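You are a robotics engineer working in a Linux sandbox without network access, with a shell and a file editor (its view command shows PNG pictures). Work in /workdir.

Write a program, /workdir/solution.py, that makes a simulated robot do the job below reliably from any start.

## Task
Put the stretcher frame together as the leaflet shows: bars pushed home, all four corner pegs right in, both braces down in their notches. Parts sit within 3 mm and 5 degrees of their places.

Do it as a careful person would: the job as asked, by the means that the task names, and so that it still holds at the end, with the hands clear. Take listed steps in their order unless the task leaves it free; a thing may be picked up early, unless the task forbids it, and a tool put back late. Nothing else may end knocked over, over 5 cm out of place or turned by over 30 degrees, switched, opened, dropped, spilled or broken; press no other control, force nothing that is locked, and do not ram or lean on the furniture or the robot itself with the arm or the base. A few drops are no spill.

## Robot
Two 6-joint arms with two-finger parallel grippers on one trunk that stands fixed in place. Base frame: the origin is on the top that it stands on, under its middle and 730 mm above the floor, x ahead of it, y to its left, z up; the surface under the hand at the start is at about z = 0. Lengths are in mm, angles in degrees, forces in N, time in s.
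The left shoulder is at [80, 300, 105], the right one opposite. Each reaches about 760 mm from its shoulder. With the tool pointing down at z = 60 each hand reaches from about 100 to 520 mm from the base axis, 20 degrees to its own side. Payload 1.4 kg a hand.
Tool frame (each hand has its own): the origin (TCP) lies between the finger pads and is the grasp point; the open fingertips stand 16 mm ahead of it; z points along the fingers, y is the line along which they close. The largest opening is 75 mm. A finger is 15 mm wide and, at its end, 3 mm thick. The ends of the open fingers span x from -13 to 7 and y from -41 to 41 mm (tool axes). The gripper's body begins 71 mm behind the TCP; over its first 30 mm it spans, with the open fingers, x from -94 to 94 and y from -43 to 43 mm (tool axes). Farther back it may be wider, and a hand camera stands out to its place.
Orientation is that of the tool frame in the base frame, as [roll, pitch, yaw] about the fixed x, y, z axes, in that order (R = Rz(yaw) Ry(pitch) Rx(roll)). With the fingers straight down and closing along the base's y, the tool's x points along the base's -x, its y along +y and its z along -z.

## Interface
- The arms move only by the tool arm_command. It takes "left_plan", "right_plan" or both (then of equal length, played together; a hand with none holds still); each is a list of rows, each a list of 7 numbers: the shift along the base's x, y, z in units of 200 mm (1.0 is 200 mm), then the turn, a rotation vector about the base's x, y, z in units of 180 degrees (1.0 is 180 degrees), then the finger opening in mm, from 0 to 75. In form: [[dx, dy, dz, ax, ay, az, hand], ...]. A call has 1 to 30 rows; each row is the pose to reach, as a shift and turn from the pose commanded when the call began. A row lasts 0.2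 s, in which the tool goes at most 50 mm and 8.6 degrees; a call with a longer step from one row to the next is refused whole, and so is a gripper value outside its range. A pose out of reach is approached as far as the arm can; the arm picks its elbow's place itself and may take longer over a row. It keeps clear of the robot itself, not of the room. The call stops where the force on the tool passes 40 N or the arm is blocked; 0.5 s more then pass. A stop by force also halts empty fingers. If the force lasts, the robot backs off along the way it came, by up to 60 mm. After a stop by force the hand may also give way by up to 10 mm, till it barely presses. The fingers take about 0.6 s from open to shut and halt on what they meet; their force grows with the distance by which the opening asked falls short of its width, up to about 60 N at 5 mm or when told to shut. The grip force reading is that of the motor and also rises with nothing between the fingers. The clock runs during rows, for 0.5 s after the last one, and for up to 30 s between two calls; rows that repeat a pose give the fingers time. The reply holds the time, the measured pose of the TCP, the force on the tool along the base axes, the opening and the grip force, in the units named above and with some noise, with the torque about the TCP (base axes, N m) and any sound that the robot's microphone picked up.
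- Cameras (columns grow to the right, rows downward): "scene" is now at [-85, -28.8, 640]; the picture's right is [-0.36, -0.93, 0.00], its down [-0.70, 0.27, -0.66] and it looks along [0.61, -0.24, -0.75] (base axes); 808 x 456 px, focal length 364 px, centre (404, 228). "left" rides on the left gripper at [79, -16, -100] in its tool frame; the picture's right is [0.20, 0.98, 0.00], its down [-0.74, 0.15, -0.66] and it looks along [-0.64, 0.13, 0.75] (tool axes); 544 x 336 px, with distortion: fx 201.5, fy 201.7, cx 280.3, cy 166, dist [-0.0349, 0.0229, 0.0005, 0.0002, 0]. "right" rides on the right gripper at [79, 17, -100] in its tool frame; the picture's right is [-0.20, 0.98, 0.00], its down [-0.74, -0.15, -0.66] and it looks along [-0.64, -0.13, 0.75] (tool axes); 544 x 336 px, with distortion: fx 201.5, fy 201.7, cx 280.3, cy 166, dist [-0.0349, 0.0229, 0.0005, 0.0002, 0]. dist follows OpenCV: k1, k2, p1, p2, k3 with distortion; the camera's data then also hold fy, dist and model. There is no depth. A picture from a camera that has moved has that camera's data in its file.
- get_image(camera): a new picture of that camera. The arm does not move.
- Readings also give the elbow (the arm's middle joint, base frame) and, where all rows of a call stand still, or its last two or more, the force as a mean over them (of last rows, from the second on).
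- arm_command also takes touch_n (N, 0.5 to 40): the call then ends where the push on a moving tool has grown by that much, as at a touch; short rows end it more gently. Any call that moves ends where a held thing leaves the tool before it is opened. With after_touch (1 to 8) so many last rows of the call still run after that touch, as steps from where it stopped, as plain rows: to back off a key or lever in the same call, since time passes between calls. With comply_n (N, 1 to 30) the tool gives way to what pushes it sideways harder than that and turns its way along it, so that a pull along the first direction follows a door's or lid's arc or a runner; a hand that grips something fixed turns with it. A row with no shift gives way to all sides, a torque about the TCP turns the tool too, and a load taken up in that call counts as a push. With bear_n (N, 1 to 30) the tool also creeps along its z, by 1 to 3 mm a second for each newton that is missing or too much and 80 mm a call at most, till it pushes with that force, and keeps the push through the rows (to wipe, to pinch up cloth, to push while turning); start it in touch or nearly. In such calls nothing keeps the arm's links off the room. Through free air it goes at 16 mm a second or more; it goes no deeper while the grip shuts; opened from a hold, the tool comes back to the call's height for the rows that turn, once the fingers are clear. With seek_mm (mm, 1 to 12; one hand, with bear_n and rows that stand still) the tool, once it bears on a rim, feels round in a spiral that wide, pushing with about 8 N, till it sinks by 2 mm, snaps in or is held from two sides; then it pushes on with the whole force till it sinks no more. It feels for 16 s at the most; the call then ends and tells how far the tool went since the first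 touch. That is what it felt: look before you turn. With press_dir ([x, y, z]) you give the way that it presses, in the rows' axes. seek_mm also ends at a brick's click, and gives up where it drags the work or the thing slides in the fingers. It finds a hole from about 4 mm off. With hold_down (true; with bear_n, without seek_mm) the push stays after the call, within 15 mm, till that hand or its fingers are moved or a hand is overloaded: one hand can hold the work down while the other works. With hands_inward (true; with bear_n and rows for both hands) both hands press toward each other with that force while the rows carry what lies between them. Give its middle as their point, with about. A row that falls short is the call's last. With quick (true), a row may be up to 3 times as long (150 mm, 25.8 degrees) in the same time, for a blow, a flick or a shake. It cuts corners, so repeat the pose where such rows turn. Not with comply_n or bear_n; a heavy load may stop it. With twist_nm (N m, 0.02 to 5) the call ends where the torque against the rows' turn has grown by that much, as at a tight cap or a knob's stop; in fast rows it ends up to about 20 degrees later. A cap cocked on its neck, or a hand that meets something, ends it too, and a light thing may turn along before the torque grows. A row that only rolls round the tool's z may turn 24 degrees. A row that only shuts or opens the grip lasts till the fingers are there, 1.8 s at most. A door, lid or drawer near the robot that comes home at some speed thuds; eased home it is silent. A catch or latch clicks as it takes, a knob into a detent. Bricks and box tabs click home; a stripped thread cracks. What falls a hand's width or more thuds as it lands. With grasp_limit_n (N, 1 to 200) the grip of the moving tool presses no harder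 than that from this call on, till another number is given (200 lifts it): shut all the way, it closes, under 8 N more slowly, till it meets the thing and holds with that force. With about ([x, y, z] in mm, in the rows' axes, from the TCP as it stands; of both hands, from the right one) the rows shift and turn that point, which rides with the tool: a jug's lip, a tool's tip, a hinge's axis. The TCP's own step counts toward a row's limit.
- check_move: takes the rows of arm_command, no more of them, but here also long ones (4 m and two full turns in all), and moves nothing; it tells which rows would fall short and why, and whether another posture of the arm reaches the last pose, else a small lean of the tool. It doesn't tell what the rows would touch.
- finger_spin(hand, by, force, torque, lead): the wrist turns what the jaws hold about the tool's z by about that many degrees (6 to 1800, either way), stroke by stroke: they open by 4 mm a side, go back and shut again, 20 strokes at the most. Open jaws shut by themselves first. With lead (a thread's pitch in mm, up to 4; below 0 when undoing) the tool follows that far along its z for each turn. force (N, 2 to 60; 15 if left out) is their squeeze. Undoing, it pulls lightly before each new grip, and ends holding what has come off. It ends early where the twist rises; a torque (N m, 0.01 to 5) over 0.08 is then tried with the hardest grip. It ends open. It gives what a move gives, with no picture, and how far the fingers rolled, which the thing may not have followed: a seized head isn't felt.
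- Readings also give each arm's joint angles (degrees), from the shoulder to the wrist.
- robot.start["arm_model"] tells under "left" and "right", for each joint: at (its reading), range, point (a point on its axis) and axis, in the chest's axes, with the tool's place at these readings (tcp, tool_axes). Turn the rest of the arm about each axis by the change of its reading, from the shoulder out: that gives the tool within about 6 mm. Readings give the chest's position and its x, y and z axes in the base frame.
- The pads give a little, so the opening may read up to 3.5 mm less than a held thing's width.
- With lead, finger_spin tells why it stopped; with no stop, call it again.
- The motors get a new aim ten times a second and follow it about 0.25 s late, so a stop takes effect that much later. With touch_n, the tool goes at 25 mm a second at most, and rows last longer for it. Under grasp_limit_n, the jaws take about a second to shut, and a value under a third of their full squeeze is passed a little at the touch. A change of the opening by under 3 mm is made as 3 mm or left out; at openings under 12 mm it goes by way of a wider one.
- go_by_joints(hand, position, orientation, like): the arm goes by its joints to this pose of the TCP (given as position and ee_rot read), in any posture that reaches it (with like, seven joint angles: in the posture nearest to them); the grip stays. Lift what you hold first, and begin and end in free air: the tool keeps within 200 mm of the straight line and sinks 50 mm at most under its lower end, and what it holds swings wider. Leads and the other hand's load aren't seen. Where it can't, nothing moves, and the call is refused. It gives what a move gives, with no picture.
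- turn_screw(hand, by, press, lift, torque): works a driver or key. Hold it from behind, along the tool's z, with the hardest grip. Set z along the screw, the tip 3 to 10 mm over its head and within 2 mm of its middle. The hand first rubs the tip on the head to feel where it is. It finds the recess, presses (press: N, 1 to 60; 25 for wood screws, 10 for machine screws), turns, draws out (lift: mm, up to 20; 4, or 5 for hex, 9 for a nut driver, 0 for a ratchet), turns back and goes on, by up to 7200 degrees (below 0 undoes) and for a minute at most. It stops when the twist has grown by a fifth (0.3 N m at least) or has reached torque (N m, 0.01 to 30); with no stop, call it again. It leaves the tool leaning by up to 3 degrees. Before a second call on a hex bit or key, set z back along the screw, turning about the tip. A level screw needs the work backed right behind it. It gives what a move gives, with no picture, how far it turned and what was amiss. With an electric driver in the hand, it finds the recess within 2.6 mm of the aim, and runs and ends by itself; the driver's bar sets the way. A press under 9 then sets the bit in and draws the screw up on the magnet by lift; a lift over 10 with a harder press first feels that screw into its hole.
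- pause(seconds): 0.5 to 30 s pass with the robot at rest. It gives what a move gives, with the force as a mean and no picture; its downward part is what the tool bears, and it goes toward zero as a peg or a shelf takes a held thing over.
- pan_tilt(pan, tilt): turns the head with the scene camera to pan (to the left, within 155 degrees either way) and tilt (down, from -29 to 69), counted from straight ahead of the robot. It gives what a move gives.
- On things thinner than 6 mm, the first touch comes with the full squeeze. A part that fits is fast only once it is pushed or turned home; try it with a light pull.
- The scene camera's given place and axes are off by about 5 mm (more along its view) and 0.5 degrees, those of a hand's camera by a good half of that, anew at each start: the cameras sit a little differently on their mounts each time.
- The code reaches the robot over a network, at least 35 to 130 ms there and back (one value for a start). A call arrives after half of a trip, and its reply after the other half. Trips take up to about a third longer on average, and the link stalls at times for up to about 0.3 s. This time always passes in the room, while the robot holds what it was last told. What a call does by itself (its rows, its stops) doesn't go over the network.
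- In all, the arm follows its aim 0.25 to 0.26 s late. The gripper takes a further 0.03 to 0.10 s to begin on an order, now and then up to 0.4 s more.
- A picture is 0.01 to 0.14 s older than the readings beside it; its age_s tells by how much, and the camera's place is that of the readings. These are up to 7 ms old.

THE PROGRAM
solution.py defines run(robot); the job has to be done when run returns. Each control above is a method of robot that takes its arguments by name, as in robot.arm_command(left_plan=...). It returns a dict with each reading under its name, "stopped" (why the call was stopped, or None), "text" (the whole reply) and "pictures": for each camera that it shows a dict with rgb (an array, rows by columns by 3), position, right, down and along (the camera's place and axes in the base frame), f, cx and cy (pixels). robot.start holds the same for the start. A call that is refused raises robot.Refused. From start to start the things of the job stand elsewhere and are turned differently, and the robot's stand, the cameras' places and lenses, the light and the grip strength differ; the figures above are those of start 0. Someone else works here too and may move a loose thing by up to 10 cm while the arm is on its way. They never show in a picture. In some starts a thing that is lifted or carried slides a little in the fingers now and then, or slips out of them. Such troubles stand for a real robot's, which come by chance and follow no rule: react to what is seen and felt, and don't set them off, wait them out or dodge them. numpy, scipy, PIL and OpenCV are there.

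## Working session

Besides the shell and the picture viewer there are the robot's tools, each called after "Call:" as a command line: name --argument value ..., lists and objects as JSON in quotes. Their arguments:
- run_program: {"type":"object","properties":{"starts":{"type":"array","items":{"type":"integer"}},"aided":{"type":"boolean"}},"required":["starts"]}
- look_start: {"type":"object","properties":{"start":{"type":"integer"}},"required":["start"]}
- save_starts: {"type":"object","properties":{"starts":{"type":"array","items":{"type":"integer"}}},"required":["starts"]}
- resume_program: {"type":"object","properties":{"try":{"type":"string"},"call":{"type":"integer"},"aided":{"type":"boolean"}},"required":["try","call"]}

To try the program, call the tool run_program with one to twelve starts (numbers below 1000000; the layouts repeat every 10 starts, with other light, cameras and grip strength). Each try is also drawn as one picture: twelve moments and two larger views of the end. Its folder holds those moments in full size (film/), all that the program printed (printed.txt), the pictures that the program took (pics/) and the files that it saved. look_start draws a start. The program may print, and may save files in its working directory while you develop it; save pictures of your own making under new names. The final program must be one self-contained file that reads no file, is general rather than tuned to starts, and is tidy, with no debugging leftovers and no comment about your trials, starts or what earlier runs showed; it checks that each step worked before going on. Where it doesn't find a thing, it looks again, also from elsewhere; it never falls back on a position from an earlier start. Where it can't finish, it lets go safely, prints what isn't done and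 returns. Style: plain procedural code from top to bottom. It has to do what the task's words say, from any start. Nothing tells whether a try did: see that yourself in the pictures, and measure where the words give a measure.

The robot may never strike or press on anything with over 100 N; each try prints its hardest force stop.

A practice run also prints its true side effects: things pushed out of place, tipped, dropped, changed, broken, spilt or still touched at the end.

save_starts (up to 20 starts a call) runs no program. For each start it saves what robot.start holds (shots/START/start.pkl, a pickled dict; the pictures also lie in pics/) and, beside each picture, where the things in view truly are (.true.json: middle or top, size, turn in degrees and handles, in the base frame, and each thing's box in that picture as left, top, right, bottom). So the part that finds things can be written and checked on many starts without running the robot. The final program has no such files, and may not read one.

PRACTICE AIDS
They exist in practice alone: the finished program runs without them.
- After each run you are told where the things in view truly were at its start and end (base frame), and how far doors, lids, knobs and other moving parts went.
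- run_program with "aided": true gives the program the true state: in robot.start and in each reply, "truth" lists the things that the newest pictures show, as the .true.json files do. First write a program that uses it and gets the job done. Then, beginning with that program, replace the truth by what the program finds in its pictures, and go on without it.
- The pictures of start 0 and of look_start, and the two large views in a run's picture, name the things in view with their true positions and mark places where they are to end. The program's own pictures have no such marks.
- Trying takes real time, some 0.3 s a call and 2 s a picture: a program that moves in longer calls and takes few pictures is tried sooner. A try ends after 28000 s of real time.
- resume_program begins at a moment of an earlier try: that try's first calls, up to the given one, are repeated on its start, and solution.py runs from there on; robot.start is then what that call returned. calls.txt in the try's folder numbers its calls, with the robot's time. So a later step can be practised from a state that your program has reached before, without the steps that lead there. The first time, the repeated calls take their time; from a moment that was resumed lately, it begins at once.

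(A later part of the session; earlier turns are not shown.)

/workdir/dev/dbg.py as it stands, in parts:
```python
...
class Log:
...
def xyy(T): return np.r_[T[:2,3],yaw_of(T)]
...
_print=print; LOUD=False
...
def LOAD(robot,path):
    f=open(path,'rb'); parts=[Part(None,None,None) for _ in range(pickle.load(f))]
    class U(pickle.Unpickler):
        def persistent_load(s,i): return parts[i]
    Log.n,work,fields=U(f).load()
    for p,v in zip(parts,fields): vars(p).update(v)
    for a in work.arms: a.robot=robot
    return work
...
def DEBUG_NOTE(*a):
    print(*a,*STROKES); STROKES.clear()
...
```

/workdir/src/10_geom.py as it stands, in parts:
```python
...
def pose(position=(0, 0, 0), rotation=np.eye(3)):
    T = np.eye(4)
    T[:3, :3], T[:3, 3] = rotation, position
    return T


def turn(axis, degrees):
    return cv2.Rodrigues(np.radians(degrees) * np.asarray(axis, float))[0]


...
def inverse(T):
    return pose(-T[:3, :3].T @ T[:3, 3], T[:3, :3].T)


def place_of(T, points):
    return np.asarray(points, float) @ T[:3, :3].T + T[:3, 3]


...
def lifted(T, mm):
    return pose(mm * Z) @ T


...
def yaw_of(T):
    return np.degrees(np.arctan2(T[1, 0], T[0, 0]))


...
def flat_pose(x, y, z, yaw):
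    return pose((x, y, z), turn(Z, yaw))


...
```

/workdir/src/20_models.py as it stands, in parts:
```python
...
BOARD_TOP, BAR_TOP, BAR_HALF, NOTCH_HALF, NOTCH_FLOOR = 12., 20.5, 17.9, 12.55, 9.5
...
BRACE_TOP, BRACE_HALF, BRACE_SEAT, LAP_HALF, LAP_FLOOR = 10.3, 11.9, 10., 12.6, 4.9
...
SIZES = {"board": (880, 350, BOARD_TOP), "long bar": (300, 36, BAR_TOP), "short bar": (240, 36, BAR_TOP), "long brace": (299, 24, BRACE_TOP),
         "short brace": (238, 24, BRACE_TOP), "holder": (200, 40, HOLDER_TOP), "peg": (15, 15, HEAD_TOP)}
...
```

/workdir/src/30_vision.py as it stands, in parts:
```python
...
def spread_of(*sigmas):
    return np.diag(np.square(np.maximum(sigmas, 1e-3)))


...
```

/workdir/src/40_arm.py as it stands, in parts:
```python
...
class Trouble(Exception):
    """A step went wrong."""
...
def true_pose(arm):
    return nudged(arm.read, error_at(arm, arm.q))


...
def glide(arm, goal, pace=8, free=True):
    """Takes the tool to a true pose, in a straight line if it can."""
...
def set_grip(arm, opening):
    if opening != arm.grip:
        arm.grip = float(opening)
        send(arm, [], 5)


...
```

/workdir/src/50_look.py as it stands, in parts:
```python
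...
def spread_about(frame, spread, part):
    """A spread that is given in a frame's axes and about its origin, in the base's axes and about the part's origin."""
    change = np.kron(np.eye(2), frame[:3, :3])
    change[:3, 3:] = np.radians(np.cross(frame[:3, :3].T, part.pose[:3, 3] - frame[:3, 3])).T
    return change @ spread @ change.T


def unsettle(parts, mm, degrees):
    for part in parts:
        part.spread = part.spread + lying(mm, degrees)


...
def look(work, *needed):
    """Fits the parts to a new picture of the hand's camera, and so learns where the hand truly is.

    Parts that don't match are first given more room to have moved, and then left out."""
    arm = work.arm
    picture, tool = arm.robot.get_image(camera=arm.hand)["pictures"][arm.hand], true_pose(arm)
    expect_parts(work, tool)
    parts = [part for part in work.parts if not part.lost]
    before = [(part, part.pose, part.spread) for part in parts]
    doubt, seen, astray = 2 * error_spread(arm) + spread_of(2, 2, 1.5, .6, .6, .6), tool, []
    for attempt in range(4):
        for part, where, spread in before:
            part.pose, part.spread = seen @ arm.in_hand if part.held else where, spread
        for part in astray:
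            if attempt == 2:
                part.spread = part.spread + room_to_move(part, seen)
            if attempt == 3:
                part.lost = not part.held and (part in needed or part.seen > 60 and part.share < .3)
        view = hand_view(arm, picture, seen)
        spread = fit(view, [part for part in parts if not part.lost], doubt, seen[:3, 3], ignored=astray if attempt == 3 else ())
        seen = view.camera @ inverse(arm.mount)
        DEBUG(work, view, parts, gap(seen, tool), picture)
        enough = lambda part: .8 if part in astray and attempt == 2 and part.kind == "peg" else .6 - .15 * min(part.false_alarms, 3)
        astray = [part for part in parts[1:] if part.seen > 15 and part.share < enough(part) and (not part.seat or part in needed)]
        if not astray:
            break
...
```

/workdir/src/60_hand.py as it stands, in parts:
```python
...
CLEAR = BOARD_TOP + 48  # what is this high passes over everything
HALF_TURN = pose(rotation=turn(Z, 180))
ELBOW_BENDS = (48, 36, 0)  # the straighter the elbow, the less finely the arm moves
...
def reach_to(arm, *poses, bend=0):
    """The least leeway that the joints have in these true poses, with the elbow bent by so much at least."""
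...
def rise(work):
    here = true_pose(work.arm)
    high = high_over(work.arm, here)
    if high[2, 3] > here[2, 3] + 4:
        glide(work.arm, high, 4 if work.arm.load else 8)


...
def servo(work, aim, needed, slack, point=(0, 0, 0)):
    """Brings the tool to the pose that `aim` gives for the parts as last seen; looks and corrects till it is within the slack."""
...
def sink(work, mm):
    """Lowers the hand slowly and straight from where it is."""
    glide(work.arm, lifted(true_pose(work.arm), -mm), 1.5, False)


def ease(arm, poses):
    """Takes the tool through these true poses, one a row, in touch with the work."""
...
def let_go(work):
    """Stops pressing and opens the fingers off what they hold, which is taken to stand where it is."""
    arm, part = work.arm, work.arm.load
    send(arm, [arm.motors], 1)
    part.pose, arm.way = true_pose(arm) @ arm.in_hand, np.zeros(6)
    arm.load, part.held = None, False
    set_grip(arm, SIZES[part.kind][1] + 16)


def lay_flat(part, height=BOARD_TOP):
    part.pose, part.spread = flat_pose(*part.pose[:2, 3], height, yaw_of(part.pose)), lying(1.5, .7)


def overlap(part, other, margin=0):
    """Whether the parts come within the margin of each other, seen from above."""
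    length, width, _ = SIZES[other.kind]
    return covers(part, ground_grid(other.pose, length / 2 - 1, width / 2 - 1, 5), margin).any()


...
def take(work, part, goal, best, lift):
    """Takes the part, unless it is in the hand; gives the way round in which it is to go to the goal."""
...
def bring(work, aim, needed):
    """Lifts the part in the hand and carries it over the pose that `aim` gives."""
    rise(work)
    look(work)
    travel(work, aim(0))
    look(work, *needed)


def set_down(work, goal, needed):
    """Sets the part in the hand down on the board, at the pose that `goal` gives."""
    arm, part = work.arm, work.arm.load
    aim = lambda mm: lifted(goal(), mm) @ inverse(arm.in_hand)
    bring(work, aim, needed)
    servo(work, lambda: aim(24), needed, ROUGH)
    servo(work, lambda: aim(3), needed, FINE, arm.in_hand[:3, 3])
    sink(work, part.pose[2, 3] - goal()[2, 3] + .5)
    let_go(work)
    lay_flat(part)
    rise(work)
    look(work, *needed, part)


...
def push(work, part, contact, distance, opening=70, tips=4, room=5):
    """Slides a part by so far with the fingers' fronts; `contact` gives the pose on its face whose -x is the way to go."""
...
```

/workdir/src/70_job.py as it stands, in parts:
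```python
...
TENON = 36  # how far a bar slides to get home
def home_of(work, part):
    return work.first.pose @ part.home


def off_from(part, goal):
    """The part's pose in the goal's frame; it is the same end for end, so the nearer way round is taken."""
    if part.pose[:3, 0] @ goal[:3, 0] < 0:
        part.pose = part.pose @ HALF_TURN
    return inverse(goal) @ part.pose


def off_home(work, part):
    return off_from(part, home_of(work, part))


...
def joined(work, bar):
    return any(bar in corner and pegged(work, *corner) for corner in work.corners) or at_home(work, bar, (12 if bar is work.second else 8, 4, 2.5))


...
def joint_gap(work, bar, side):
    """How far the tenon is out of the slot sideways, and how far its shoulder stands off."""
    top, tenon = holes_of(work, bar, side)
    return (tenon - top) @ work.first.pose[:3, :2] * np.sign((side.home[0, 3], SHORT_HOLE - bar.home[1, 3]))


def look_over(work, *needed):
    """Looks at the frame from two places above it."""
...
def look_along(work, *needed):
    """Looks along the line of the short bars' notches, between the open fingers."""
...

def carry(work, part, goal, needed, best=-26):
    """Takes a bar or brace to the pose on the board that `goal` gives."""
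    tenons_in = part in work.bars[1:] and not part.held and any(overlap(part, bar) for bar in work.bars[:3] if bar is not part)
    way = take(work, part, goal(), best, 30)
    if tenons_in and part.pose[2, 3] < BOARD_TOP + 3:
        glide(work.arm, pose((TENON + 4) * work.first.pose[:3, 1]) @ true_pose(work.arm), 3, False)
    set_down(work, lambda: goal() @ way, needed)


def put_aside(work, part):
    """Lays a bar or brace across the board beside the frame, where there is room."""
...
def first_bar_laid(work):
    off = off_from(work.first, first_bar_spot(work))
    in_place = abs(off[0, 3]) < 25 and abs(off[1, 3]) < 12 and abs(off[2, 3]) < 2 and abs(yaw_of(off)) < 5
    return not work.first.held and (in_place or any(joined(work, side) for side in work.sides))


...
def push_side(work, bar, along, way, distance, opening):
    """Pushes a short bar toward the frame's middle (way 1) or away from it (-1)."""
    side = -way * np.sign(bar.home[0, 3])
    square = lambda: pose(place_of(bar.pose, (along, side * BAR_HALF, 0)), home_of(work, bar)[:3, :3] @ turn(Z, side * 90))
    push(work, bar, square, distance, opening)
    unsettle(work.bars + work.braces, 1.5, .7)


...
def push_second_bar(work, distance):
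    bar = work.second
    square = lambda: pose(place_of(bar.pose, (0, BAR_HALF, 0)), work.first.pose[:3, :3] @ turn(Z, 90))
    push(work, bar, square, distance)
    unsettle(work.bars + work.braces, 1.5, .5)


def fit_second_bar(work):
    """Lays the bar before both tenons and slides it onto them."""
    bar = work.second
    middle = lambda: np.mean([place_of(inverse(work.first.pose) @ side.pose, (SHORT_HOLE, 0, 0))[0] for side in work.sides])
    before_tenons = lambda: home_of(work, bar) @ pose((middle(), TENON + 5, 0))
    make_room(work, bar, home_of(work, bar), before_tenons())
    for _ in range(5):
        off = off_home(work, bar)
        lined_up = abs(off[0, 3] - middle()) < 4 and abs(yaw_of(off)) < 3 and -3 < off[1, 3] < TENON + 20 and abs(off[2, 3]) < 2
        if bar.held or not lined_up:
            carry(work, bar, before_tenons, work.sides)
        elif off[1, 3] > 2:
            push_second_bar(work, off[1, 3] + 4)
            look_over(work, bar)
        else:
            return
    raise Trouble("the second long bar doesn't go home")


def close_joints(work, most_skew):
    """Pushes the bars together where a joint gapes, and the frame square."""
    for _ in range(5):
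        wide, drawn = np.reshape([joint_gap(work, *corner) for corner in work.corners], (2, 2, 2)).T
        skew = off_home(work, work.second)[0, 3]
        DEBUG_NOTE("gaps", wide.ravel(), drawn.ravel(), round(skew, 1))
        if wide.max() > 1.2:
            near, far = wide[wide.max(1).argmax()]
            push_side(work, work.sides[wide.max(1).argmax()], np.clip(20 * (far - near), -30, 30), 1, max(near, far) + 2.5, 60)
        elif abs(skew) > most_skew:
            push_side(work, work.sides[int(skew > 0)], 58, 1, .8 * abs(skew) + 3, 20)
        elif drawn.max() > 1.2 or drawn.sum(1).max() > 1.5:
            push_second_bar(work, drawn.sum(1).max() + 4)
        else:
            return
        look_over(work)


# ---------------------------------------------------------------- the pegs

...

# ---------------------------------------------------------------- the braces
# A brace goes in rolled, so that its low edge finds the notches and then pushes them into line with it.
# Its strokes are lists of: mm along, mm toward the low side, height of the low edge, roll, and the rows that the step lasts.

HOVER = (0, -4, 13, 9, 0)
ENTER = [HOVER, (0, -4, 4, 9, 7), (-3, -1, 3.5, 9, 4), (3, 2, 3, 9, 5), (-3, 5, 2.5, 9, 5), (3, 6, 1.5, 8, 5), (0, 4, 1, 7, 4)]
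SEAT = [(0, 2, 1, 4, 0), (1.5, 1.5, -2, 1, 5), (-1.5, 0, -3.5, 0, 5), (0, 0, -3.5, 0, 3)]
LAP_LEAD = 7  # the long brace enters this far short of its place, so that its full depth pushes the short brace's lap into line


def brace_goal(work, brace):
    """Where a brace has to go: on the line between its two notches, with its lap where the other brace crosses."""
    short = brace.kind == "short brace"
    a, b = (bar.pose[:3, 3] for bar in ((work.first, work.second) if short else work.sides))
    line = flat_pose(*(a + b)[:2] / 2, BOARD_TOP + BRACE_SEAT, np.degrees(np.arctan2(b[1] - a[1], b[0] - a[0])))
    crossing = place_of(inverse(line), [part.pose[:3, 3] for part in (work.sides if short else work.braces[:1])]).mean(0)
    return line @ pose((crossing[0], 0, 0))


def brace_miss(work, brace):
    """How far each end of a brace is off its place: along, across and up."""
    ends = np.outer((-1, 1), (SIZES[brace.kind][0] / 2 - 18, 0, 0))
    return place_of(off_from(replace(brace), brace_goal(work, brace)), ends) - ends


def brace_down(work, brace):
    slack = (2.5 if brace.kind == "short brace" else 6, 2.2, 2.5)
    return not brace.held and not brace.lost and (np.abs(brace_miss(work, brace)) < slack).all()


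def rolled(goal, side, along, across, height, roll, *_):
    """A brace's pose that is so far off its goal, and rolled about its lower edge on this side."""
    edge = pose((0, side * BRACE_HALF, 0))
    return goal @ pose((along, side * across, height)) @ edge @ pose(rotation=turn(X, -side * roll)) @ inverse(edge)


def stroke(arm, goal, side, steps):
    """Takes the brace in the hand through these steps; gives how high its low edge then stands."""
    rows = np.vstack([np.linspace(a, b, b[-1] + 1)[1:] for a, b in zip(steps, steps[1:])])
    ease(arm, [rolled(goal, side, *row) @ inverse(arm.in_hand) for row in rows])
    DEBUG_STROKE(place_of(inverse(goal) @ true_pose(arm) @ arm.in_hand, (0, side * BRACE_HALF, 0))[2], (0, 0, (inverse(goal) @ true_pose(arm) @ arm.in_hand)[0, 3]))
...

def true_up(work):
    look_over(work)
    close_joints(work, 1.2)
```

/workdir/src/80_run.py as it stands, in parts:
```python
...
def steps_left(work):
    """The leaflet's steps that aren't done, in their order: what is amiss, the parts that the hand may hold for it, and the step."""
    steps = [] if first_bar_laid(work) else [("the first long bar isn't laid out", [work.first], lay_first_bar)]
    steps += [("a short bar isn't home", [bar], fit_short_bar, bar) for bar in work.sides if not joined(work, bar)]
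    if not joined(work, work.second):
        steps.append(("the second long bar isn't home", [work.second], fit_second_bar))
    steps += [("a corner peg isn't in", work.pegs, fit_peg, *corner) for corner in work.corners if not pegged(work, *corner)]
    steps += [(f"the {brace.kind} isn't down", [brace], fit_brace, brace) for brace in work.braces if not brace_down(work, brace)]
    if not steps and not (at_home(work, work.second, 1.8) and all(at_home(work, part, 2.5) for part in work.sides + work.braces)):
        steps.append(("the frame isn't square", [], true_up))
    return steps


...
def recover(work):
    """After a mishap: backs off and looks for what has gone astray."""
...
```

View /workdir/tmp/m.png

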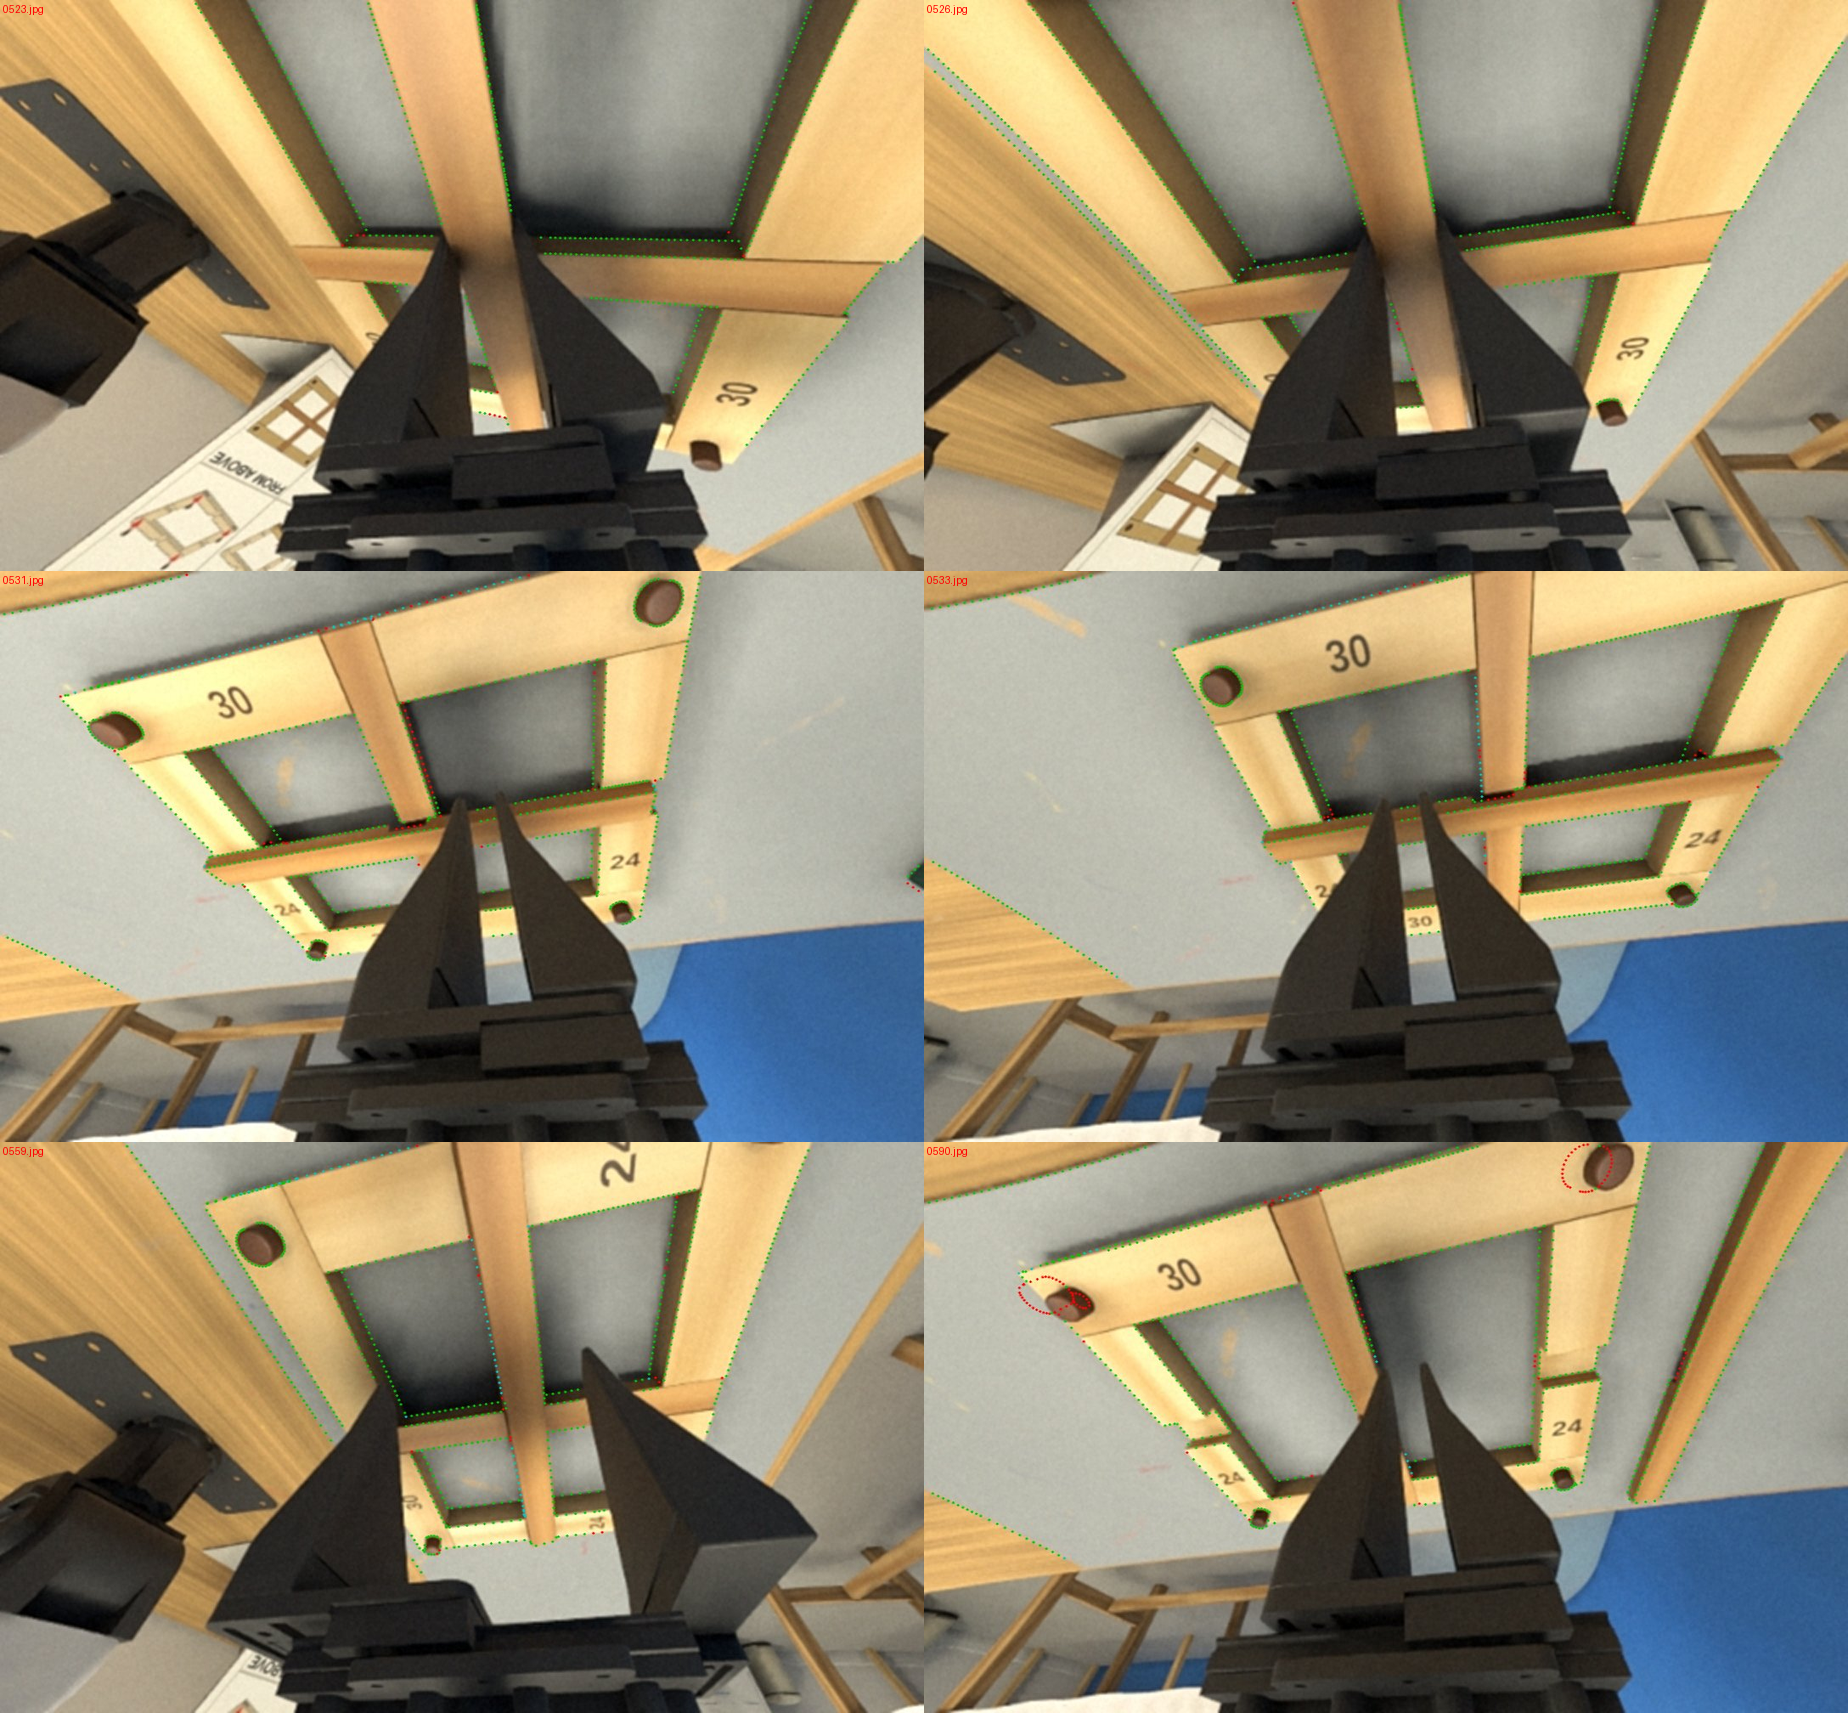

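```bash
cd /workdir && grep -h "short brace True\|short brace False" runs/02[45]_*/looks.txt | cut -c1-150; cat > dev/e12.py <<'EOF'

CK='__CK__'
LOUD=False
class TLog(Log):
    def __getattr__(s,name):
        call=Log.__getattr__(s,name)
        def c(**kw):
            r=call(**kw)
            if 'truth' in r: TLog.truth=r['truth']
            return r
        return c
def truth_of(name):
    t=TLog.truth
    t=t['things'] if isinstance(t,dict) else t
    return [(x['centre'][2],x['tilt'],x['foot_top_z']) for x in t if x['name']==name]
def relook(work,brace,h):
    unsettle(work.bars + work.braces, 2, .6)
    lay_flat(brace, BOARD_TOP + BRACE_SEAT+h)
    brace.spread = spread_about(brace.pose, spread_of(1.5, 1.5, 3, 1, 1.2, .4), brace)
    look_over(work, brace)
def sweep(work, brace, way, side):
    arm=work.arm
    beside = lambda: brace_goal(work, brace) @ way @ pose((-LAP_LEAD, -4.5 * side, BAR_TOP - BRACE_SEAT))
    aim = lambda mm: lifted(beside(), mm) @ inverse(arm.in_hand)
    bring(work, aim, [])
    servo(work, lambda: aim(3), [], (1,1,1,1,.7,.4), arm.in_hand[:3, 3])
    t0=truth_of('long cross brace')
    sink(work, brace.pose[2, 3] - beside()[2, 3] + .5)
    let_go(work)
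    arm.robot.get_image(camera='right'); t1=truth_of('long cross brace')
    here, across = true_pose(arm), side * beside()[:3, 1]
    glide(arm, pose(18 * across - 4 * Z) @ here, 2.5, False)
    went=(true_pose(arm)-here)[:3,3]@across
    glide(arm, pose(8 * across - 4 * Z) @ here, 3, False)
    brace.pose=pose((went-8)*across)@brace.pose
    for part in work.bars + work.braces[:1]: part.pose=pose(max(went-13,0)*across)@part.pose
    relook(work,brace,5)
    _print('  hover',t0,'left',t1,'went %.1f'%went,'swept',brace_miss(work, brace).ravel(),truth_of('long cross brace'))
def nudge(work, brace):
    off=off_from(brace,brace_goal(work,brace))[0,3]; s=np.sign(off)
    end=lambda: flat_pose(*place_of(brace.pose,(s*149,0,0))[:2],BOARD_TOP,yaw_of(brace_goal(work,brace))+90-90*s)
    push(work,brace,end,abs(off)+3.5,8,NOTCH_FLOOR+4)
    relook(work,brace,2)
    a=brace_miss(work, brace).ravel()
    look_along(work, brace)
    _print('  nudged',a,brace_miss(work, brace).ravel(),truth_of('long cross brace'))
def run(robot):
    robot=TLog(robot); work=LOAD(robot,CK); arm=work.arm
    brace=work.braces[1]
    look_over(work)
    for k in range(6):
      try:
        way = take(work, brace, brace_goal(work, brace), -32, 40)
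        lap = (inverse(brace_goal(work, brace) @ way) @ work.braces[0].pose)[1, 3]
        side = -np.sign(lap) if abs(lap)>.5 else (-1)**k
        _print('=>',Log.n,side,'lap %.1f'%(side*lap),'hand at %.0f'%inverse(arm.in_hand)[0,3])
        sweep(work,brace,way,side)
        nudge(work,brace)
        put_aside(work,brace)
        look_over(work); close_joints(work,1.8)
      except Trouble as e:
        _print('Trouble',e); recover(work)
EOF
./mkr e12 025_start56 681
```

```text
[420] short brace True [ 1.6 -0.4 -0.9  1.6  0.7  0.2] frame moved [ 0.8  0.1 -0.3] 3.7(2) 0.0(1)
[591] short brace True [ 2.1 -0.4 -1.1  2.1  0.6  1. ] frame moved [ 1.5  0.4 -0.2] 5.0(3) -0.4(2)
[489] short brace True [ 1.1 -0.2 -0.   1.1  0.8  0.2] frame moved [-0.   1.2 -0.4] 4.5(3) -0.6(0)
[629] short brace True [ 1.  -0.2  0.1  1.  -0.2  0.6] frame moved [-0.7  1.4 -0.1] 4.7(1) -0.5(-0)
[495] short brace True [ 1.9 -0.  -0.6  1.8  1.2  1.2] frame moved [ 1.1  1.4 -0.2] 4.0(3) -0.1(1)
[729] short brace True [ 1.  -0.7 -1.1  1.   0.7 -0.2] frame moved [-0.1  2.5 -0.8] 2.8(1) -1.5(-0)
[599] short brace True [ 0.  -0.5  0.2  0.   0.8 -0.4] frame moved [-0.4  0.1 -0.2] 5.2(1) -0.7(-0)
[547] short brace True [ 0.2 -0.7 -0.7  0.2  0.1  1.2] frame moved [-0.1  0.7 -0.2] 3.8(0) -0.3(0)
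[677] short brace True [ 1.1 -0.  -0.   1.1 -0.3  1.4] frame moved [0.3 1.1 0.2] 4.4(2) -0.1(2)
[606] short brace True [ 1.1 -0.4 -0.2  1.1 -0.2  0.4] frame moved [ 1.2  0.4 -0.3] 4.5(2) -0.2(1)
[518] short brace True [-0.4 -0.2  0.2 -0.4 -0.  -0.1] frame moved [ 0.   0.9 -0. ] 3.9(1) 0.3(0)
[550] short brace True [-0.7 -0.7  0.2 -0.7  0.3  0.2] frame moved [-0.8  0.5 -0.3] 4.6(-0) 0.2(-1)
[504] short brace True [-0.2 -0.6 -0.4 -0.2 -0.1  0.7] frame moved [-0.5  1.  -0.2] 3.6(-0) -0.1(-0)
[488] short brace True [-0.7 -0.2 -0.1 -0.7  0.3  0.9] frame moved [ 0.3  1.  -0.2] 4.2(1) 0.1(0)
[520] short brace True [ 2.6  0.4 -0.3  2.6  0.8  1.2] frame moved [ 2.3  1.3 -0.1] 4.6(3) 0.7(3)
[592] short brace True [ 1.6  0.  -0.5  1.6  1.1  0.6] frame moved [ 1.3  0.8 -0.3] 4.2(2) 0.0(2)
[647] short brace True [ 1.  -0.6 -0.5  1.   0.1  0.4] frame moved [ 0.   1.6 -0.3] 4.4(2) -0.7(1)
[672] short brace True [ 1.6 -0.6 -0.8  1.6  0.5  1.6] frame moved [ 1.4  2.7 -0.2] 4.3(2) 0.1(2)
[536] short brace True [-1.  -0.4  0.2 -1.   0.3  1.8] frame moved [-0.7  1.2 -0.3] 3.7(-0) 0.6(-1)
[619] short brace True [ 1.2 -0.3 -0.5  1.2  0.5  1.8] frame moved [ 0.   0.7 -0.3] 5.0(2) 0.6(1)
[537] short brace True [ 0.1 -1.1 -0.7  0.1  0.8  0.6] frame moved [-0.   1.  -0.3] 2.9(0) 0.3(0)
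[501] short brace True [ 0.3 -0.   0.2  0.3  0.2  0.4] frame moved [ 0.5  2.  -0. ] 4.0(1) -0.2(1)
```

Call:
resume_program --try "025_start56" --call 681 --aided true

```text
start 56: the program ran to its end; ended at 2203 s after 621 calls; force stops 0; side effects: none; picture: runs/030_start56/film.png
truly, at the start (base frame, mm): long stretcher bar middle [249.0, -296.0, 23.0], turned 91.0 degrees; long stretcher bar middle [380.0, -669.0, 23.0], turned -178.0 degrees; short stretcher bar middle [387.0, -519.0, 23.0], turned 89.0 degrees; short stretcher bar middle [360.0, -69.0, 23.0], turned 93.0 degrees; short cross brace middle [379.0, -594.0, 18.0], turned -179.0 degrees; long cross brace middle [369.0, 6.0, 18.0], turned -179.0 degrees; corner peg middle [452.0, 93.0, 32.0], turned 91.0 degrees; corner peg middle [402.0, 92.0, 32.0], turned 91.0 degrees; corner peg middle [352.0, 91.0, 32.0], turned 91.0 degrees; corner peg middle [302.0, 90.0, 32.0], turned 91.0 degrees; work board middle [374.0, -294.0, 6.0], turned 91.0 degrees; peg holder middle [377.0, 91.0, 24.0], turned 91.0 degrees
truly, at the end (base frame, mm): long stretcher bar middle [248.0, -295.0, 23.0], turned 91.0 degrees; long stretcher bar middle [452.0, -292.0, 23.0], turned 91.0 degrees; short stretcher bar middle [352.0, -426.0, 23.0], turned 91.0 degrees; short stretcher bar middle [349.0, -162.0, 23.0], turned 91.0 degrees; short cross brace middle [350.0, -293.0, 28.0], turned -179.0 degrees; long cross brace middle [378.0, -511.0, 18.0], turned -179.0 degrees; corner peg middle [454.0, -425.0, 30.0], turned 16.0 degrees; corner peg middle [450.0, -161.0, 30.0], turned 46.0 degrees; corner peg middle [250.0, -428.0, 30.0], turned 16.0 degrees; corner peg middle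 [246.0, -163.0, 30.0], turned 76.0 degrees; work board middle [374.0, -294.0, 6.0], turned 91.0 degrees; peg holder middle [381.0, 96.0, 24.0], turned 88.0 degrees
=> 702 1.0 lap -1.5 hand at 30
  hover [(41.0, 0, [36.0, 47.0])] left [(36.0, 16, [27.0, 45.0])] went 12.2 swept [ 7.5 -0.1  9.   7.3 -0.4  0. ] [(32.0, 2, [22.0, 43.0])]
  nudged [-0.5  0.7 -0.3 -0.5  0.3 -0.4] [-0.4  0.7 -0.2 -0.4  0.  -0.2] [(28.0, 0, [22.0, 33.0])]
=> 787 -1 lap -0.1 hand at 32
  hover [(41.0, 0, [36.0, 47.0])] left [(36.0, 16, [27.0, 45.0])] went 14.3 swept [ 7.2  0.4  9.3  7.1  1.2 -0.1] [(32.0, 2, [22.0, 43.0])]
  nudged [-0.6  0.9 -0.4 -0.6  0.6 -0.3] [-0.4  0.9 -0.2 -0.4  0.2 -0.1] [(28.0, 0, [22.0, 33.0])]
=> 867 1 lap 0.1 hand at 33
  hover [(41.0, 0, [35.0, 47.0])] left [(36.0, 17, [27.0, 45.0])] went 13.7 swept [ 6.7 -0.   8.9  6.6  0.6  0.1] [(32.0, 2, [22.0, 43.0])]
  nudged [-0.4  0.3 -0.4 -0.4  0.2 -0.3] [-0.   0.1  0.1 -0.  -0.  -0.3] [(28.0, 0, [22.0, 33.0])]
=> 1003 -1 lap -0.3 hand at 32
  hover [(39.0, 0, [33.0, 45.0])] left [(36.0, 17, [27.0, 45.0])] went 14.2 swept [ 6.7  0.2  9.5  6.5  0.8 -0. ] [(32.0, 2, [22.0, 43.0])]
  nudged [-0.8  0.6 -0.6 -0.8  0.8 -0.2] [-0.6  0.5 -0.4 -0.6  0.6 -0.1] [(28.0, 0, [22.0, 33.0])]
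=> 1114 1 lap 0.1 hand at 32
  hover [(40.0, 0, [33.0, 46.0])] left [(36.0, 17, [27.0, 45.0])] went 12.9 swept [6.5 0.5 8.9 6.4 0.7 0.1] [(32.0, 2, [22.0, 43.0])]
  nudged [-0.7 -0.1 -0.2 -0.7  0.2 -0.4] [-0.5 -0.5 -0.2 -0.5 -0.1 -0.2] [(28.0, 0, [22.0, 33.0])]
=> 1228 -1 lap -0.0 hand at 32
  hover [(40.0, 0, [33.0, 46.0])] left [(36.0, 17, [27.0, 45.0])] went 14.5 swept [ 8.   0.   9.5  7.8  0.5 -0.1] [(32.0, 2, [22.0, 43.0])]
  nudged [-0.6  0.6 -0.4 -0.6  0.6 -0.3] [-0.5  0.6 -0.3 -0.5  0.3 -0.2] [(28.0, 0, [22.0, 33.0])]
```

```bash
cd /workdir && cp -r src bak/src_1030 && python3 - <<'EOF'
import re
p='src/70_job.py'; s=open(p).read()
i=s.index('# ---------------------------------------------------------------- the braces')
j=s.index('def true_up(work):')
new='''# ---------------------------------------------------------------- the braces
# A brace goes in rolled, so that its low edge finds the notches and then pushes them into line with it.
# The short one's strokes are lists of: mm along, mm toward the low side, height of the low edge, roll, and the rows that the step lasts.

HOVER = (0, -4, 13, 9, 0)
ENTER = [HOVER, (0, -4, 4, 9, 7), (-3, -1, 3.5, 9, 4), (3, 2, 3, 9, 5), (-3, 5, 2.5, 9, 5), (3, 6, 1.5, 8, 5), (0, 4, 1, 7, 4)]
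SEAT = [(0, 2, 1, 4, 0), (1.5, 1.5, -2, 1, 5), (-1.5, 0, -3.5, 0, 5), (0, 0, -3.5, 0, 3)]
LAP_LEAD = 7  # the long brace enters this far off its place lengthwise, so that its full depth pushes the short brace's lap into line


def brace_goal(work, brace):
    """Where a brace has to go: on the line between its two notches, with its lap where the other brace crosses."""
    short = brace.kind == "short brace"
    a, b = (bar.pose[:3, 3] for bar in ((work.first, work.second) if short else work.sides))
    line = flat_pose(*(a + b)[:2] / 2, BOARD_TOP + BRACE_SEAT, np.degrees(np.arctan2(b[1] - a[1], b[0] - a[0])))
    crossing = place_of(inverse(line), [part.pose[:3, 3] for part in (work.sides if short else work.braces[:1])]).mean(0)
    return line @ pose((crossing[0], 0, 0))


def brace_miss(work, brace):
    """How far each end of a brace is off its place: along, across and up."""
    ends = np.outer((-1, 1), (SIZES[brace.kind][0] / 2 - 18, 0, 0))
    return place_of(off_from(replace(brace), brace_goal(work, brace)), ends) - ends


def brace_down(work, brace):
    return not brace.held and not brace.lost and (np.abs(brace_miss(work, brace)) < (3.5, 2.2, 2.5)).all()


def check_brace(work, brace, height):
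    """Looks how a brace lies that was left about so high over its seat."""
    unsettle(work.bars + work.braces, 2, .6)
    lay_flat(brace, BOARD_TOP + BRACE_SEAT + height)
    brace.spread = spread_about(brace.pose, spread_of(1.5, 1.5, 3, 1, 1.2, .4), brace)
    look_over(work, brace)
    DEBUG_NOTE("front", brace_miss(work, brace).ravel(), 'lap', brace_miss(work, work.braces[0])[0, 0].round(2))
    if brace_miss(work, brace)[:, 2].max() < 4:
        look_along(work, brace)
        DEBUG_NOTE("side", brace_miss(work, brace).ravel(), 'lap', brace_miss(work, work.braces[0])[0, 0].round(2))
    if brace_down(work, brace):
        lay_flat(brace, BOARD_TOP + BRACE_SEAT)


def drag_frame(work, shift):
    for part in work.bars + [brace for brace in work.braces if brace_down(work, brace)]:
        part.pose = pose(shift * (1, 1, 0)) @ part.pose


def rolled(goal, side, along, across, height, roll, *_):
    """A brace's pose that is so far off its goal, and rolled about its lower edge on this side."""
    edge = pose((0, side * BRACE_HALF, 0))
    return goal @ pose((along, side * across, height)) @ edge @ pose(rotation=turn(X, -side * roll)) @ inverse(edge)


def sink_short_brace(work, brace, way, side):
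    """One try at bringing the brace in the hand down into its notches."""
    arm = work.arm
    hover = lambda mm: lifted(rolled(brace_goal(work, brace) @ way, side, *HOVER), mm) @ inverse(arm.in_hand)
    bring(work, hover, [])
    glide(arm, hover(3), 4)
    look(work)
    servo(work, lambda: hover(0), [], (1.3, 1.3, 1.5, 1, .6, .45), arm.in_hand[:3, 3])
    goal = brace_goal(work, brace) @ way
    for steps in (ENTER, SEAT):
        rows = np.vstack([np.linspace(a, b, b[-1] + 1)[1:] for a, b in zip(steps, steps[1:])])
        ease(arm, [rolled(goal, side, *row) @ inverse(arm.in_hand) for row in rows])
    drag_frame(work, (true_pose(arm) @ arm.in_hand - goal)[:3, 3])
    unsettle(work.bars, 2.5, .7)
    look(work)
    DEBUG_NOTE(brace.kind, brace_miss(work, brace).ravel(), 'frame moved', xyy(inverse(goal) @ brace_goal(work, brace) @ way))
    return brace_miss(work, brace)[:, 2].mean() < 3


def fit_short_brace(work, brace):
    arm = work.arm
    if not brace.held:
        true_up(work, 1.8)
        if overlap(work.braces[1], replace(brace, pose=home_of(work, brace))):
            put_aside(work, work.braces[1])
    way = take(work, brace, brace_goal(work, brace), -45, 40)
    hover = lambda side: rolled(brace_goal(work, brace) @ way, side, *HOVER) @ inverse(arm.in_hand)
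    for side in 2 * sorted((-1, 1), key=lambda side: reach_to(arm, hover(side), bend=40) < 2):
        if reach_to(arm, hover(side)) > 1 and sink_short_brace(work, brace, way, side):
            let_go(work)
            return check_brace(work, brace, 0)
    put_aside(work, brace)
    raise Trouble("the short brace doesn't go down")


def tip_in(work, brace, favoured):
    """Lays the long brace on the frame just beside its notches, so that one edge tips into them, and sweeps the rest in with one finger.

    It is laid to the side to which the short brace's lap is off, or else to the favoured one."""
    arm = work.arm
    way = take(work, brace, brace_goal(work, brace), -32, 40)
    lap = (inverse(brace_goal(work, brace)) @ work.braces[0].pose)[1, 3]
    aside = np.sign(lap + .3 * favoured) * (4.5 + .6 * abs(lap))
    lead = LAP_LEAD * np.sign((way @ inverse(arm.in_hand))[0, 3])
    DEBUG_NOTE("lap", round(lap, 2), "aside", round(aside, 1), "hand", round(inverse(arm.in_hand)[0, 3]))
    lower(work, lambda: brace_goal(work, brace) @ pose((lead, aside, BAR_TOP - BRACE_SEAT)) @ way, [])
    here, across = true_pose(arm), -np.sign(aside) * brace_goal(work, brace)[:3, 1]
    glide(arm, pose((FINGER_ROOM + abs(aside) + 5.5) * across - 3 * Z) @ here, 2.5, False)
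    swept = (true_pose(arm) - here)[:3, 3] @ across - FINGER_ROOM
    glide(arm, pose(FINGER_ROOM * across - 3 * Z) @ here, 3, False)
    brace.pose = pose(swept * across) @ brace.pose
    drag_frame(work, max(swept - abs(aside), 0) * across)
    check_brace(work, brace, LAP_FLOOR)


def slide_onto_lap(work, brace):
    """Pushes the long brace's jutting end in, till its lap drops over the short brace."""
    along = off_from(brace, brace_goal(work, brace))[0, 3]
    end = lambda: flat_pose(*place_of(brace.pose, (np.sign(along) * SIZES[brace.kind][0] / 2, 0, 0))[:2], BOARD_TOP,
                            yaw_of(brace_goal(work, brace)) + 180 * (along < 0))
    push(work, brace, end, abs(along) + 3.5, 8, NOTCH_FLOOR + 4)
    check_brace(work, brace, 2)


def fit_long_brace(work, brace):
    if not brace.held:
        true_up(work, 1.8)
    for attempt in range(7):
        along, across, up = brace_miss(work, brace).T
        if brace_down(work, brace):
            return
        if not brace.held and 2.5 < abs(along[0]) < 16 and np.abs(across).max() < 2.5 and up.mean() < 6.5:
            slide_onto_lap(work, brace)
        else:
            tip_in(work, brace, attempt and (-1) ** attempt * attempt)


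'''
s=s[:i]+new
a=s.index('# ---------------------------------------------------------------- the pegs')
s=s[:a].rstrip('\n')+'\n\n\n'+s[a:]
s=s.rstrip('\n')+'\n'
s=s.replace('''def close_joints(work, most_skew):
    """Pushes the bars together where a joint gapes, and the frame square."""
    for _ in range(5):
''','''def true_up(work, most_skew=1.2):
    """Pushes the bars together where a joint gapes, and the frame square."""
    look_over(work)
    for _ in range(5):
''')
s=s.replace('''        look_over(work)
        close_joints(work, 3)
''','''        true_up(work, 3)
''')
# second bar
s=s.replace('''    for _ in range(5):
        off = off_home(work, bar)
        lined_up = abs(off[0, 3] - middle()) < 4 and abs(yaw_of(off)) < 3 and -3 < off[1, 3] < TENON + 20 and abs(off[2, 3]) < 2
        if bar.held or not lined_up:
            carry(work, bar, before_tenons, work.sides)
        elif off[1, 3] > 2:
            push_second_bar(work, off[1, 3] + 4)
            look_over(work, bar)
        else:
            return
''','''    for _ in range(7):
        off, wide = off_home(work, bar), [joint_gap(work, bar, side)[0] for side in work.sides]
        lined_up = abs(off[0, 3] - middle()) < 4 and abs(yaw_of(off)) < 3 and -3 < off[1, 3] < TENON + 20 and abs(off[2, 3]) < 2
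        DEBUG_NOTE("second", xyy(off), "wide", np.array(wide))
        if bar.held or not lined_up:
            carry(work, bar, before_tenons, work.sides)
            continue
        if off[1, 3] < 2:
            return
        if min(wide) < -1.2 and off[1, 3] > TENON - 6:
            push_side(work, work.sides[np.argmin(wide)], 55, -1, 2 - min(wide), 20)
        else:
            push_second_bar(work, off[1, 3] + 4)
        look_over(work, bar)
''')
s=s.replace('''    return not work.first.held and (in_place or any(joined(work, side) for side in work.sides))
''','''    return not work.first.held and (in_place or any(hangs_on(work, side, work.first) for side in work.sides))
''')
s=s.replace('''def carry(work, part, goal, needed, best=-26):
    """Takes a bar or brace to the pose on the board that `goal` gives."""
    tenons_in = part in work.bars[1:] and not part.held and any(overlap(part, bar) for bar in work.bars[:3] if bar is not part)
    way = take(work, part, goal(), best, 30)
    if tenons_in and part.pose[2, 3] < BOARD_TOP + 3:
''','''def hangs_on(work, part, other):
    """Whether a bar is joined, at least part of the way, to one that comes before it."""
    pair = (other, part) in work.corners[:2] or (part, other) in work.corners[2:]
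    return pair and not any(bar.held or bar.lost or bar.pose[2, 3] > BOARD_TOP + 3 for bar in (part, other)) and overlap(part, other)


def carry(work, part, goal, needed, best=-26):
    """Takes a bar or brace to the pose on the board that `goal` gives; joints are drawn apart before it is lifted."""
    for other in work.bars:
        if hangs_on(work, other, part):
            put_aside(work, other)
    tenons_in = any(hangs_on(work, part, other) for other in work.bars)
    way = take(work, part, goal(), best, 30)
    if tenons_in:
''')
open(p,'w').write(s)

p='src/60_hand.py'; s=open(p).read()
s=s.replace('''def set_down(work, goal, needed):
    """Sets the part in the hand down on the board, at the pose that `goal` gives."""
''','''def lower(work, goal, needed):
    """Brings the part in the hand down to the pose that `goal` gives, and lets go of it."""
''')
s=s.replace('''    let_go(work)
    lay_flat(part)
    rise(work)
    look(work, *needed, part)
''','''    let_go(work)
''')
s=s.replace("set_grip(arm, SIZES[part.kind][1] + 16)","set_grip(arm, SIZES[part.kind][1] + 2 * FINGER_ROOM)")
s=s.replace("HALF_TURN = pose(","FINGER_ROOM = 8  # how far each finger stands off a part that it has let go\nHALF_TURN = pose(")
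open(p,'w').write(s)
p='src/70_job.py'; s=open(p).read()
s=s.replace('''    set_down(work, lambda: goal() @ way, needed)
''','''    lower(work, lambda: goal() @ way, needed)
    lay_flat(part)
    rise(work)
    look(work, *needed, part)
''')
open(p,'w').write(s)

p='src/80_run.py'; s=open(p).read()
s=s.replace('''    steps += [(f"the {brace.kind} isn't down", [brace], fit_brace, brace) for brace in work.braces if not brace_down(work, brace)]
''','''    steps += [(f"the {brace.kind} isn't down", [brace], step, brace)
              for brace, step in zip(work.braces, (fit_short_brace, fit_long_brace)) if not brace_down(work, brace)]
''')
open(p,'w').write(s)

p='src/50_look.py'; s=open(p).read()
s=s.replace("part.seen > 60 and part.share < .3)","part.seen > 60 and part.share < .45 - .15 * min(part.false_alarms, 2))")
s=s.replace('''    for attempt in range(4):
        lost = [part for part in work.parts if part.lost and part.kind != "peg"]
        if not lost:
            return
        if attempt == 3:
''','''    for attempt in range(5):
        lost = [part for part in work.parts if part.lost and part.kind != "peg"]
        if not lost:
            return
        if attempt == 4:
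''')
open(p,'w').write(s)
EOF
grep -n "set_down\|close_joints\|fit_brace\|leave_brace" src/*.py; ./mk e4; grep -h "found\|Trouble" runs/02[45]_*/looks.txt | cut -c1-160
```

```text
[304] found lb [ 384.8   -1.  -179.5] -> [ 354.5   42.3 -178.2]
[33] Trouble: the right arm stopped: what it held has slipped out
[38] found S0 [365.8 -96.3   1.2] -> [360.8 -96.3   0.4]
[121] Trouble: the short bar isn't where it was
[126] found S1 [ 378.9 -548.    -2.8] -> [ 416.3 -455.2   -1.5]
[294] Trouble: the hand doesn't get to where it should
[16] Trouble: the short bar isn't where it was
[21] found S0 [368.  -76.9   1.8] -> [308.3 -53.5   1.9]
[405] Trouble: the holder isn't where it was
[411] found h [449.2  93.3 179.8] -> [448.   92.  179.8]
[432] Trouble: the holder isn't where it was
[438] found h [ 447.7   92.9 -180. ] -> [447.8  91.8 179.8]
[458] Trouble: the holder isn't where it was
[464] found h [ 448.2   92.7 -180. ] -> [448.   91.7 179.9]
[746] Trouble: the short bar isn't where it was
[752] found S1 [ 385.8 -423.7    1. ] -> [ 385.9 -423.4    1.1]
[770] Trouble: the short bar isn't where it was
[776] found S1 [ 385.7 -423.6    0.9] -> [ 386.  -423.4    1.1]
[794] Trouble: the short bar isn't where it was
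[800] found S1 [ 385.7 -423.6    0.9] -> [ 386.1 -423.5    1.1]
[819] Trouble: the short bar isn't where it was
[825] found S1 [ 385.9 -423.6    0.9] -> [ 386.1 -423.5    1.1]
[841] Trouble: the short bar isn't where it was
[847] found S1 [ 386.  -423.7    0.9] -> [ 386.1 -423.5    1.1]
[868] Trouble: the short bar isn't where it was
[874] found S1 [ 385.8 -423.7    0.9] -> [ 386.1 -423.5    1.1]
[893] Trouble: the short bar isn't where it was
[899] found S1 [ 386.  -423.7    0.9] -> [ 386.1 -423.5    1.1]
[920] Trouble: the short bar isn't where it was
[926] found S1 [ 385.4 -423.6    0.9] -> [ 386.  -423.5    1.1]
[947] Trouble: the short bar isn't where it was
[953] found S1 [ 385.7 -423.6    0.9] -> [ 386.1 -423.6    1.1]
[973] Trouble: the short bar isn't where it was
[634] Trouble: the right arm stopped: what it held has slipped out
[639] found sb [ 430.9 -597.4    0.4] -> [ 423.3 -597.9   -0.9]
[241] Trouble: the arm can't reach [ 305. -521.  150.]
[241] Trouble: the arm can't reach [ 305. -521.  150.]
[475] Trouble: the hand doesn't get to where it should
[487] Trouble: the peg isn't where it was
[521] Trouble: the long bar isn't where it was
[526] found A [ 271.2 -285.9  -89.3] -> [ 272.6 -285.2  -89.1]
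[529] Trouble: the long bar isn't where it was
[534] found A [ 271.4 -286.   -89.2] -> [ 272.6 -285.4  -89.2]
[537] Trouble: the long bar isn't where it was
[542] found A [ 271.3 -286.2  -89.3] -> [ 272.6 -285.5  -89.2]
[545] Trouble: the long bar isn't where it was
[550] found A [ 271.3 -286.1  -89.3] -> [ 272.6 -285.6  -89.2]
[553] Trouble: the long bar isn't where it was
[558] found A [ 271.3 -286.3  -89.3] -> [ 272.6 -285.6  -89.2]
[561] Trouble: the long bar isn't where it was
[566] found A [ 271.3 -286.2  -89.3] -> [ 272.6 -285.4  -89.2]
[582] Trouble: the long bar isn't where it was
[588] found A [ 271.9 -286.6  -89.2] -> [ 272.7 -286.   -89.2]
[603] Trouble: the long bar isn't where it was
[609] found A [ 271.7 -287.   -89.2] -> [ 269.1 -284.6  -90.8]
[635] Trouble: the peg isn't where it was
[681] Trouble: the long bar isn't where it was
[686] found A [ 266.7 -284.6  -90.8] -> [ 268.6 -284.3  -90.8]
[697] Trouble: the long bar isn't where it was
[66] Trouble: the short bar isn't where it was
[71] found S0 [425.6 -71.4   2.4] -> [482.9 -87.6   2.1]
[277] Trouble: the long bar isn't where it was
[282] found A [ 277.9 -295.5  -89.1] -> [ 268.6 -293.9  -94.4]
[345] Trouble: the short bar isn't where it was
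[350] found B [ 492.8 -298.7  -86.6] -> [ 528.9 -212.4  -95.5]
[370] Trouble: the short bar is nowhere to be seen
[395] Trouble: the short bar is nowhere to be seen
[420] Trouble: the short bar is nowhere to be seen
[445] Trouble: the short bar is nowhere to be seen
[470] Trouble: the short bar is nowhere to be seen
[495] Trouble: the short bar is nowhere to be seen
[520] Trouble: the short bar is nowhere to be seen
[545] Trouble: the short bar is nowhere to be seen
[570] Trouble: the short bar is nowhere to be seen
[595] Trouble: the short bar is nowhere to be seen
[16] Trouble: the short bar isn't where it was
[21] found S0 [378.5 -90.9   1.1] -> [ 432.3 -151.8    3.5]
[16] Trouble: the short bar isn't where it was
[21] found S0 [378.2 -76.6   1.8] -> [ 423.4 -117.    -2.9]
[581] Trouble: the long brace doesn't go down
[529] Trouble: the short brace isn't down
[844] Trouble: the long brace doesn't go down
[23] Trouble: the short bar isn't where it was
[28] found S0 [364.3 -83.2   2.1] -> [ 429.5 -102.9    3. ]
[232] found sb [ 430.1 -598.6   -0.2] -> [ 382.4 -624.9   -0.2]
```

```bash
cd /workdir && ./mk e4
```

```text
(no output)
```

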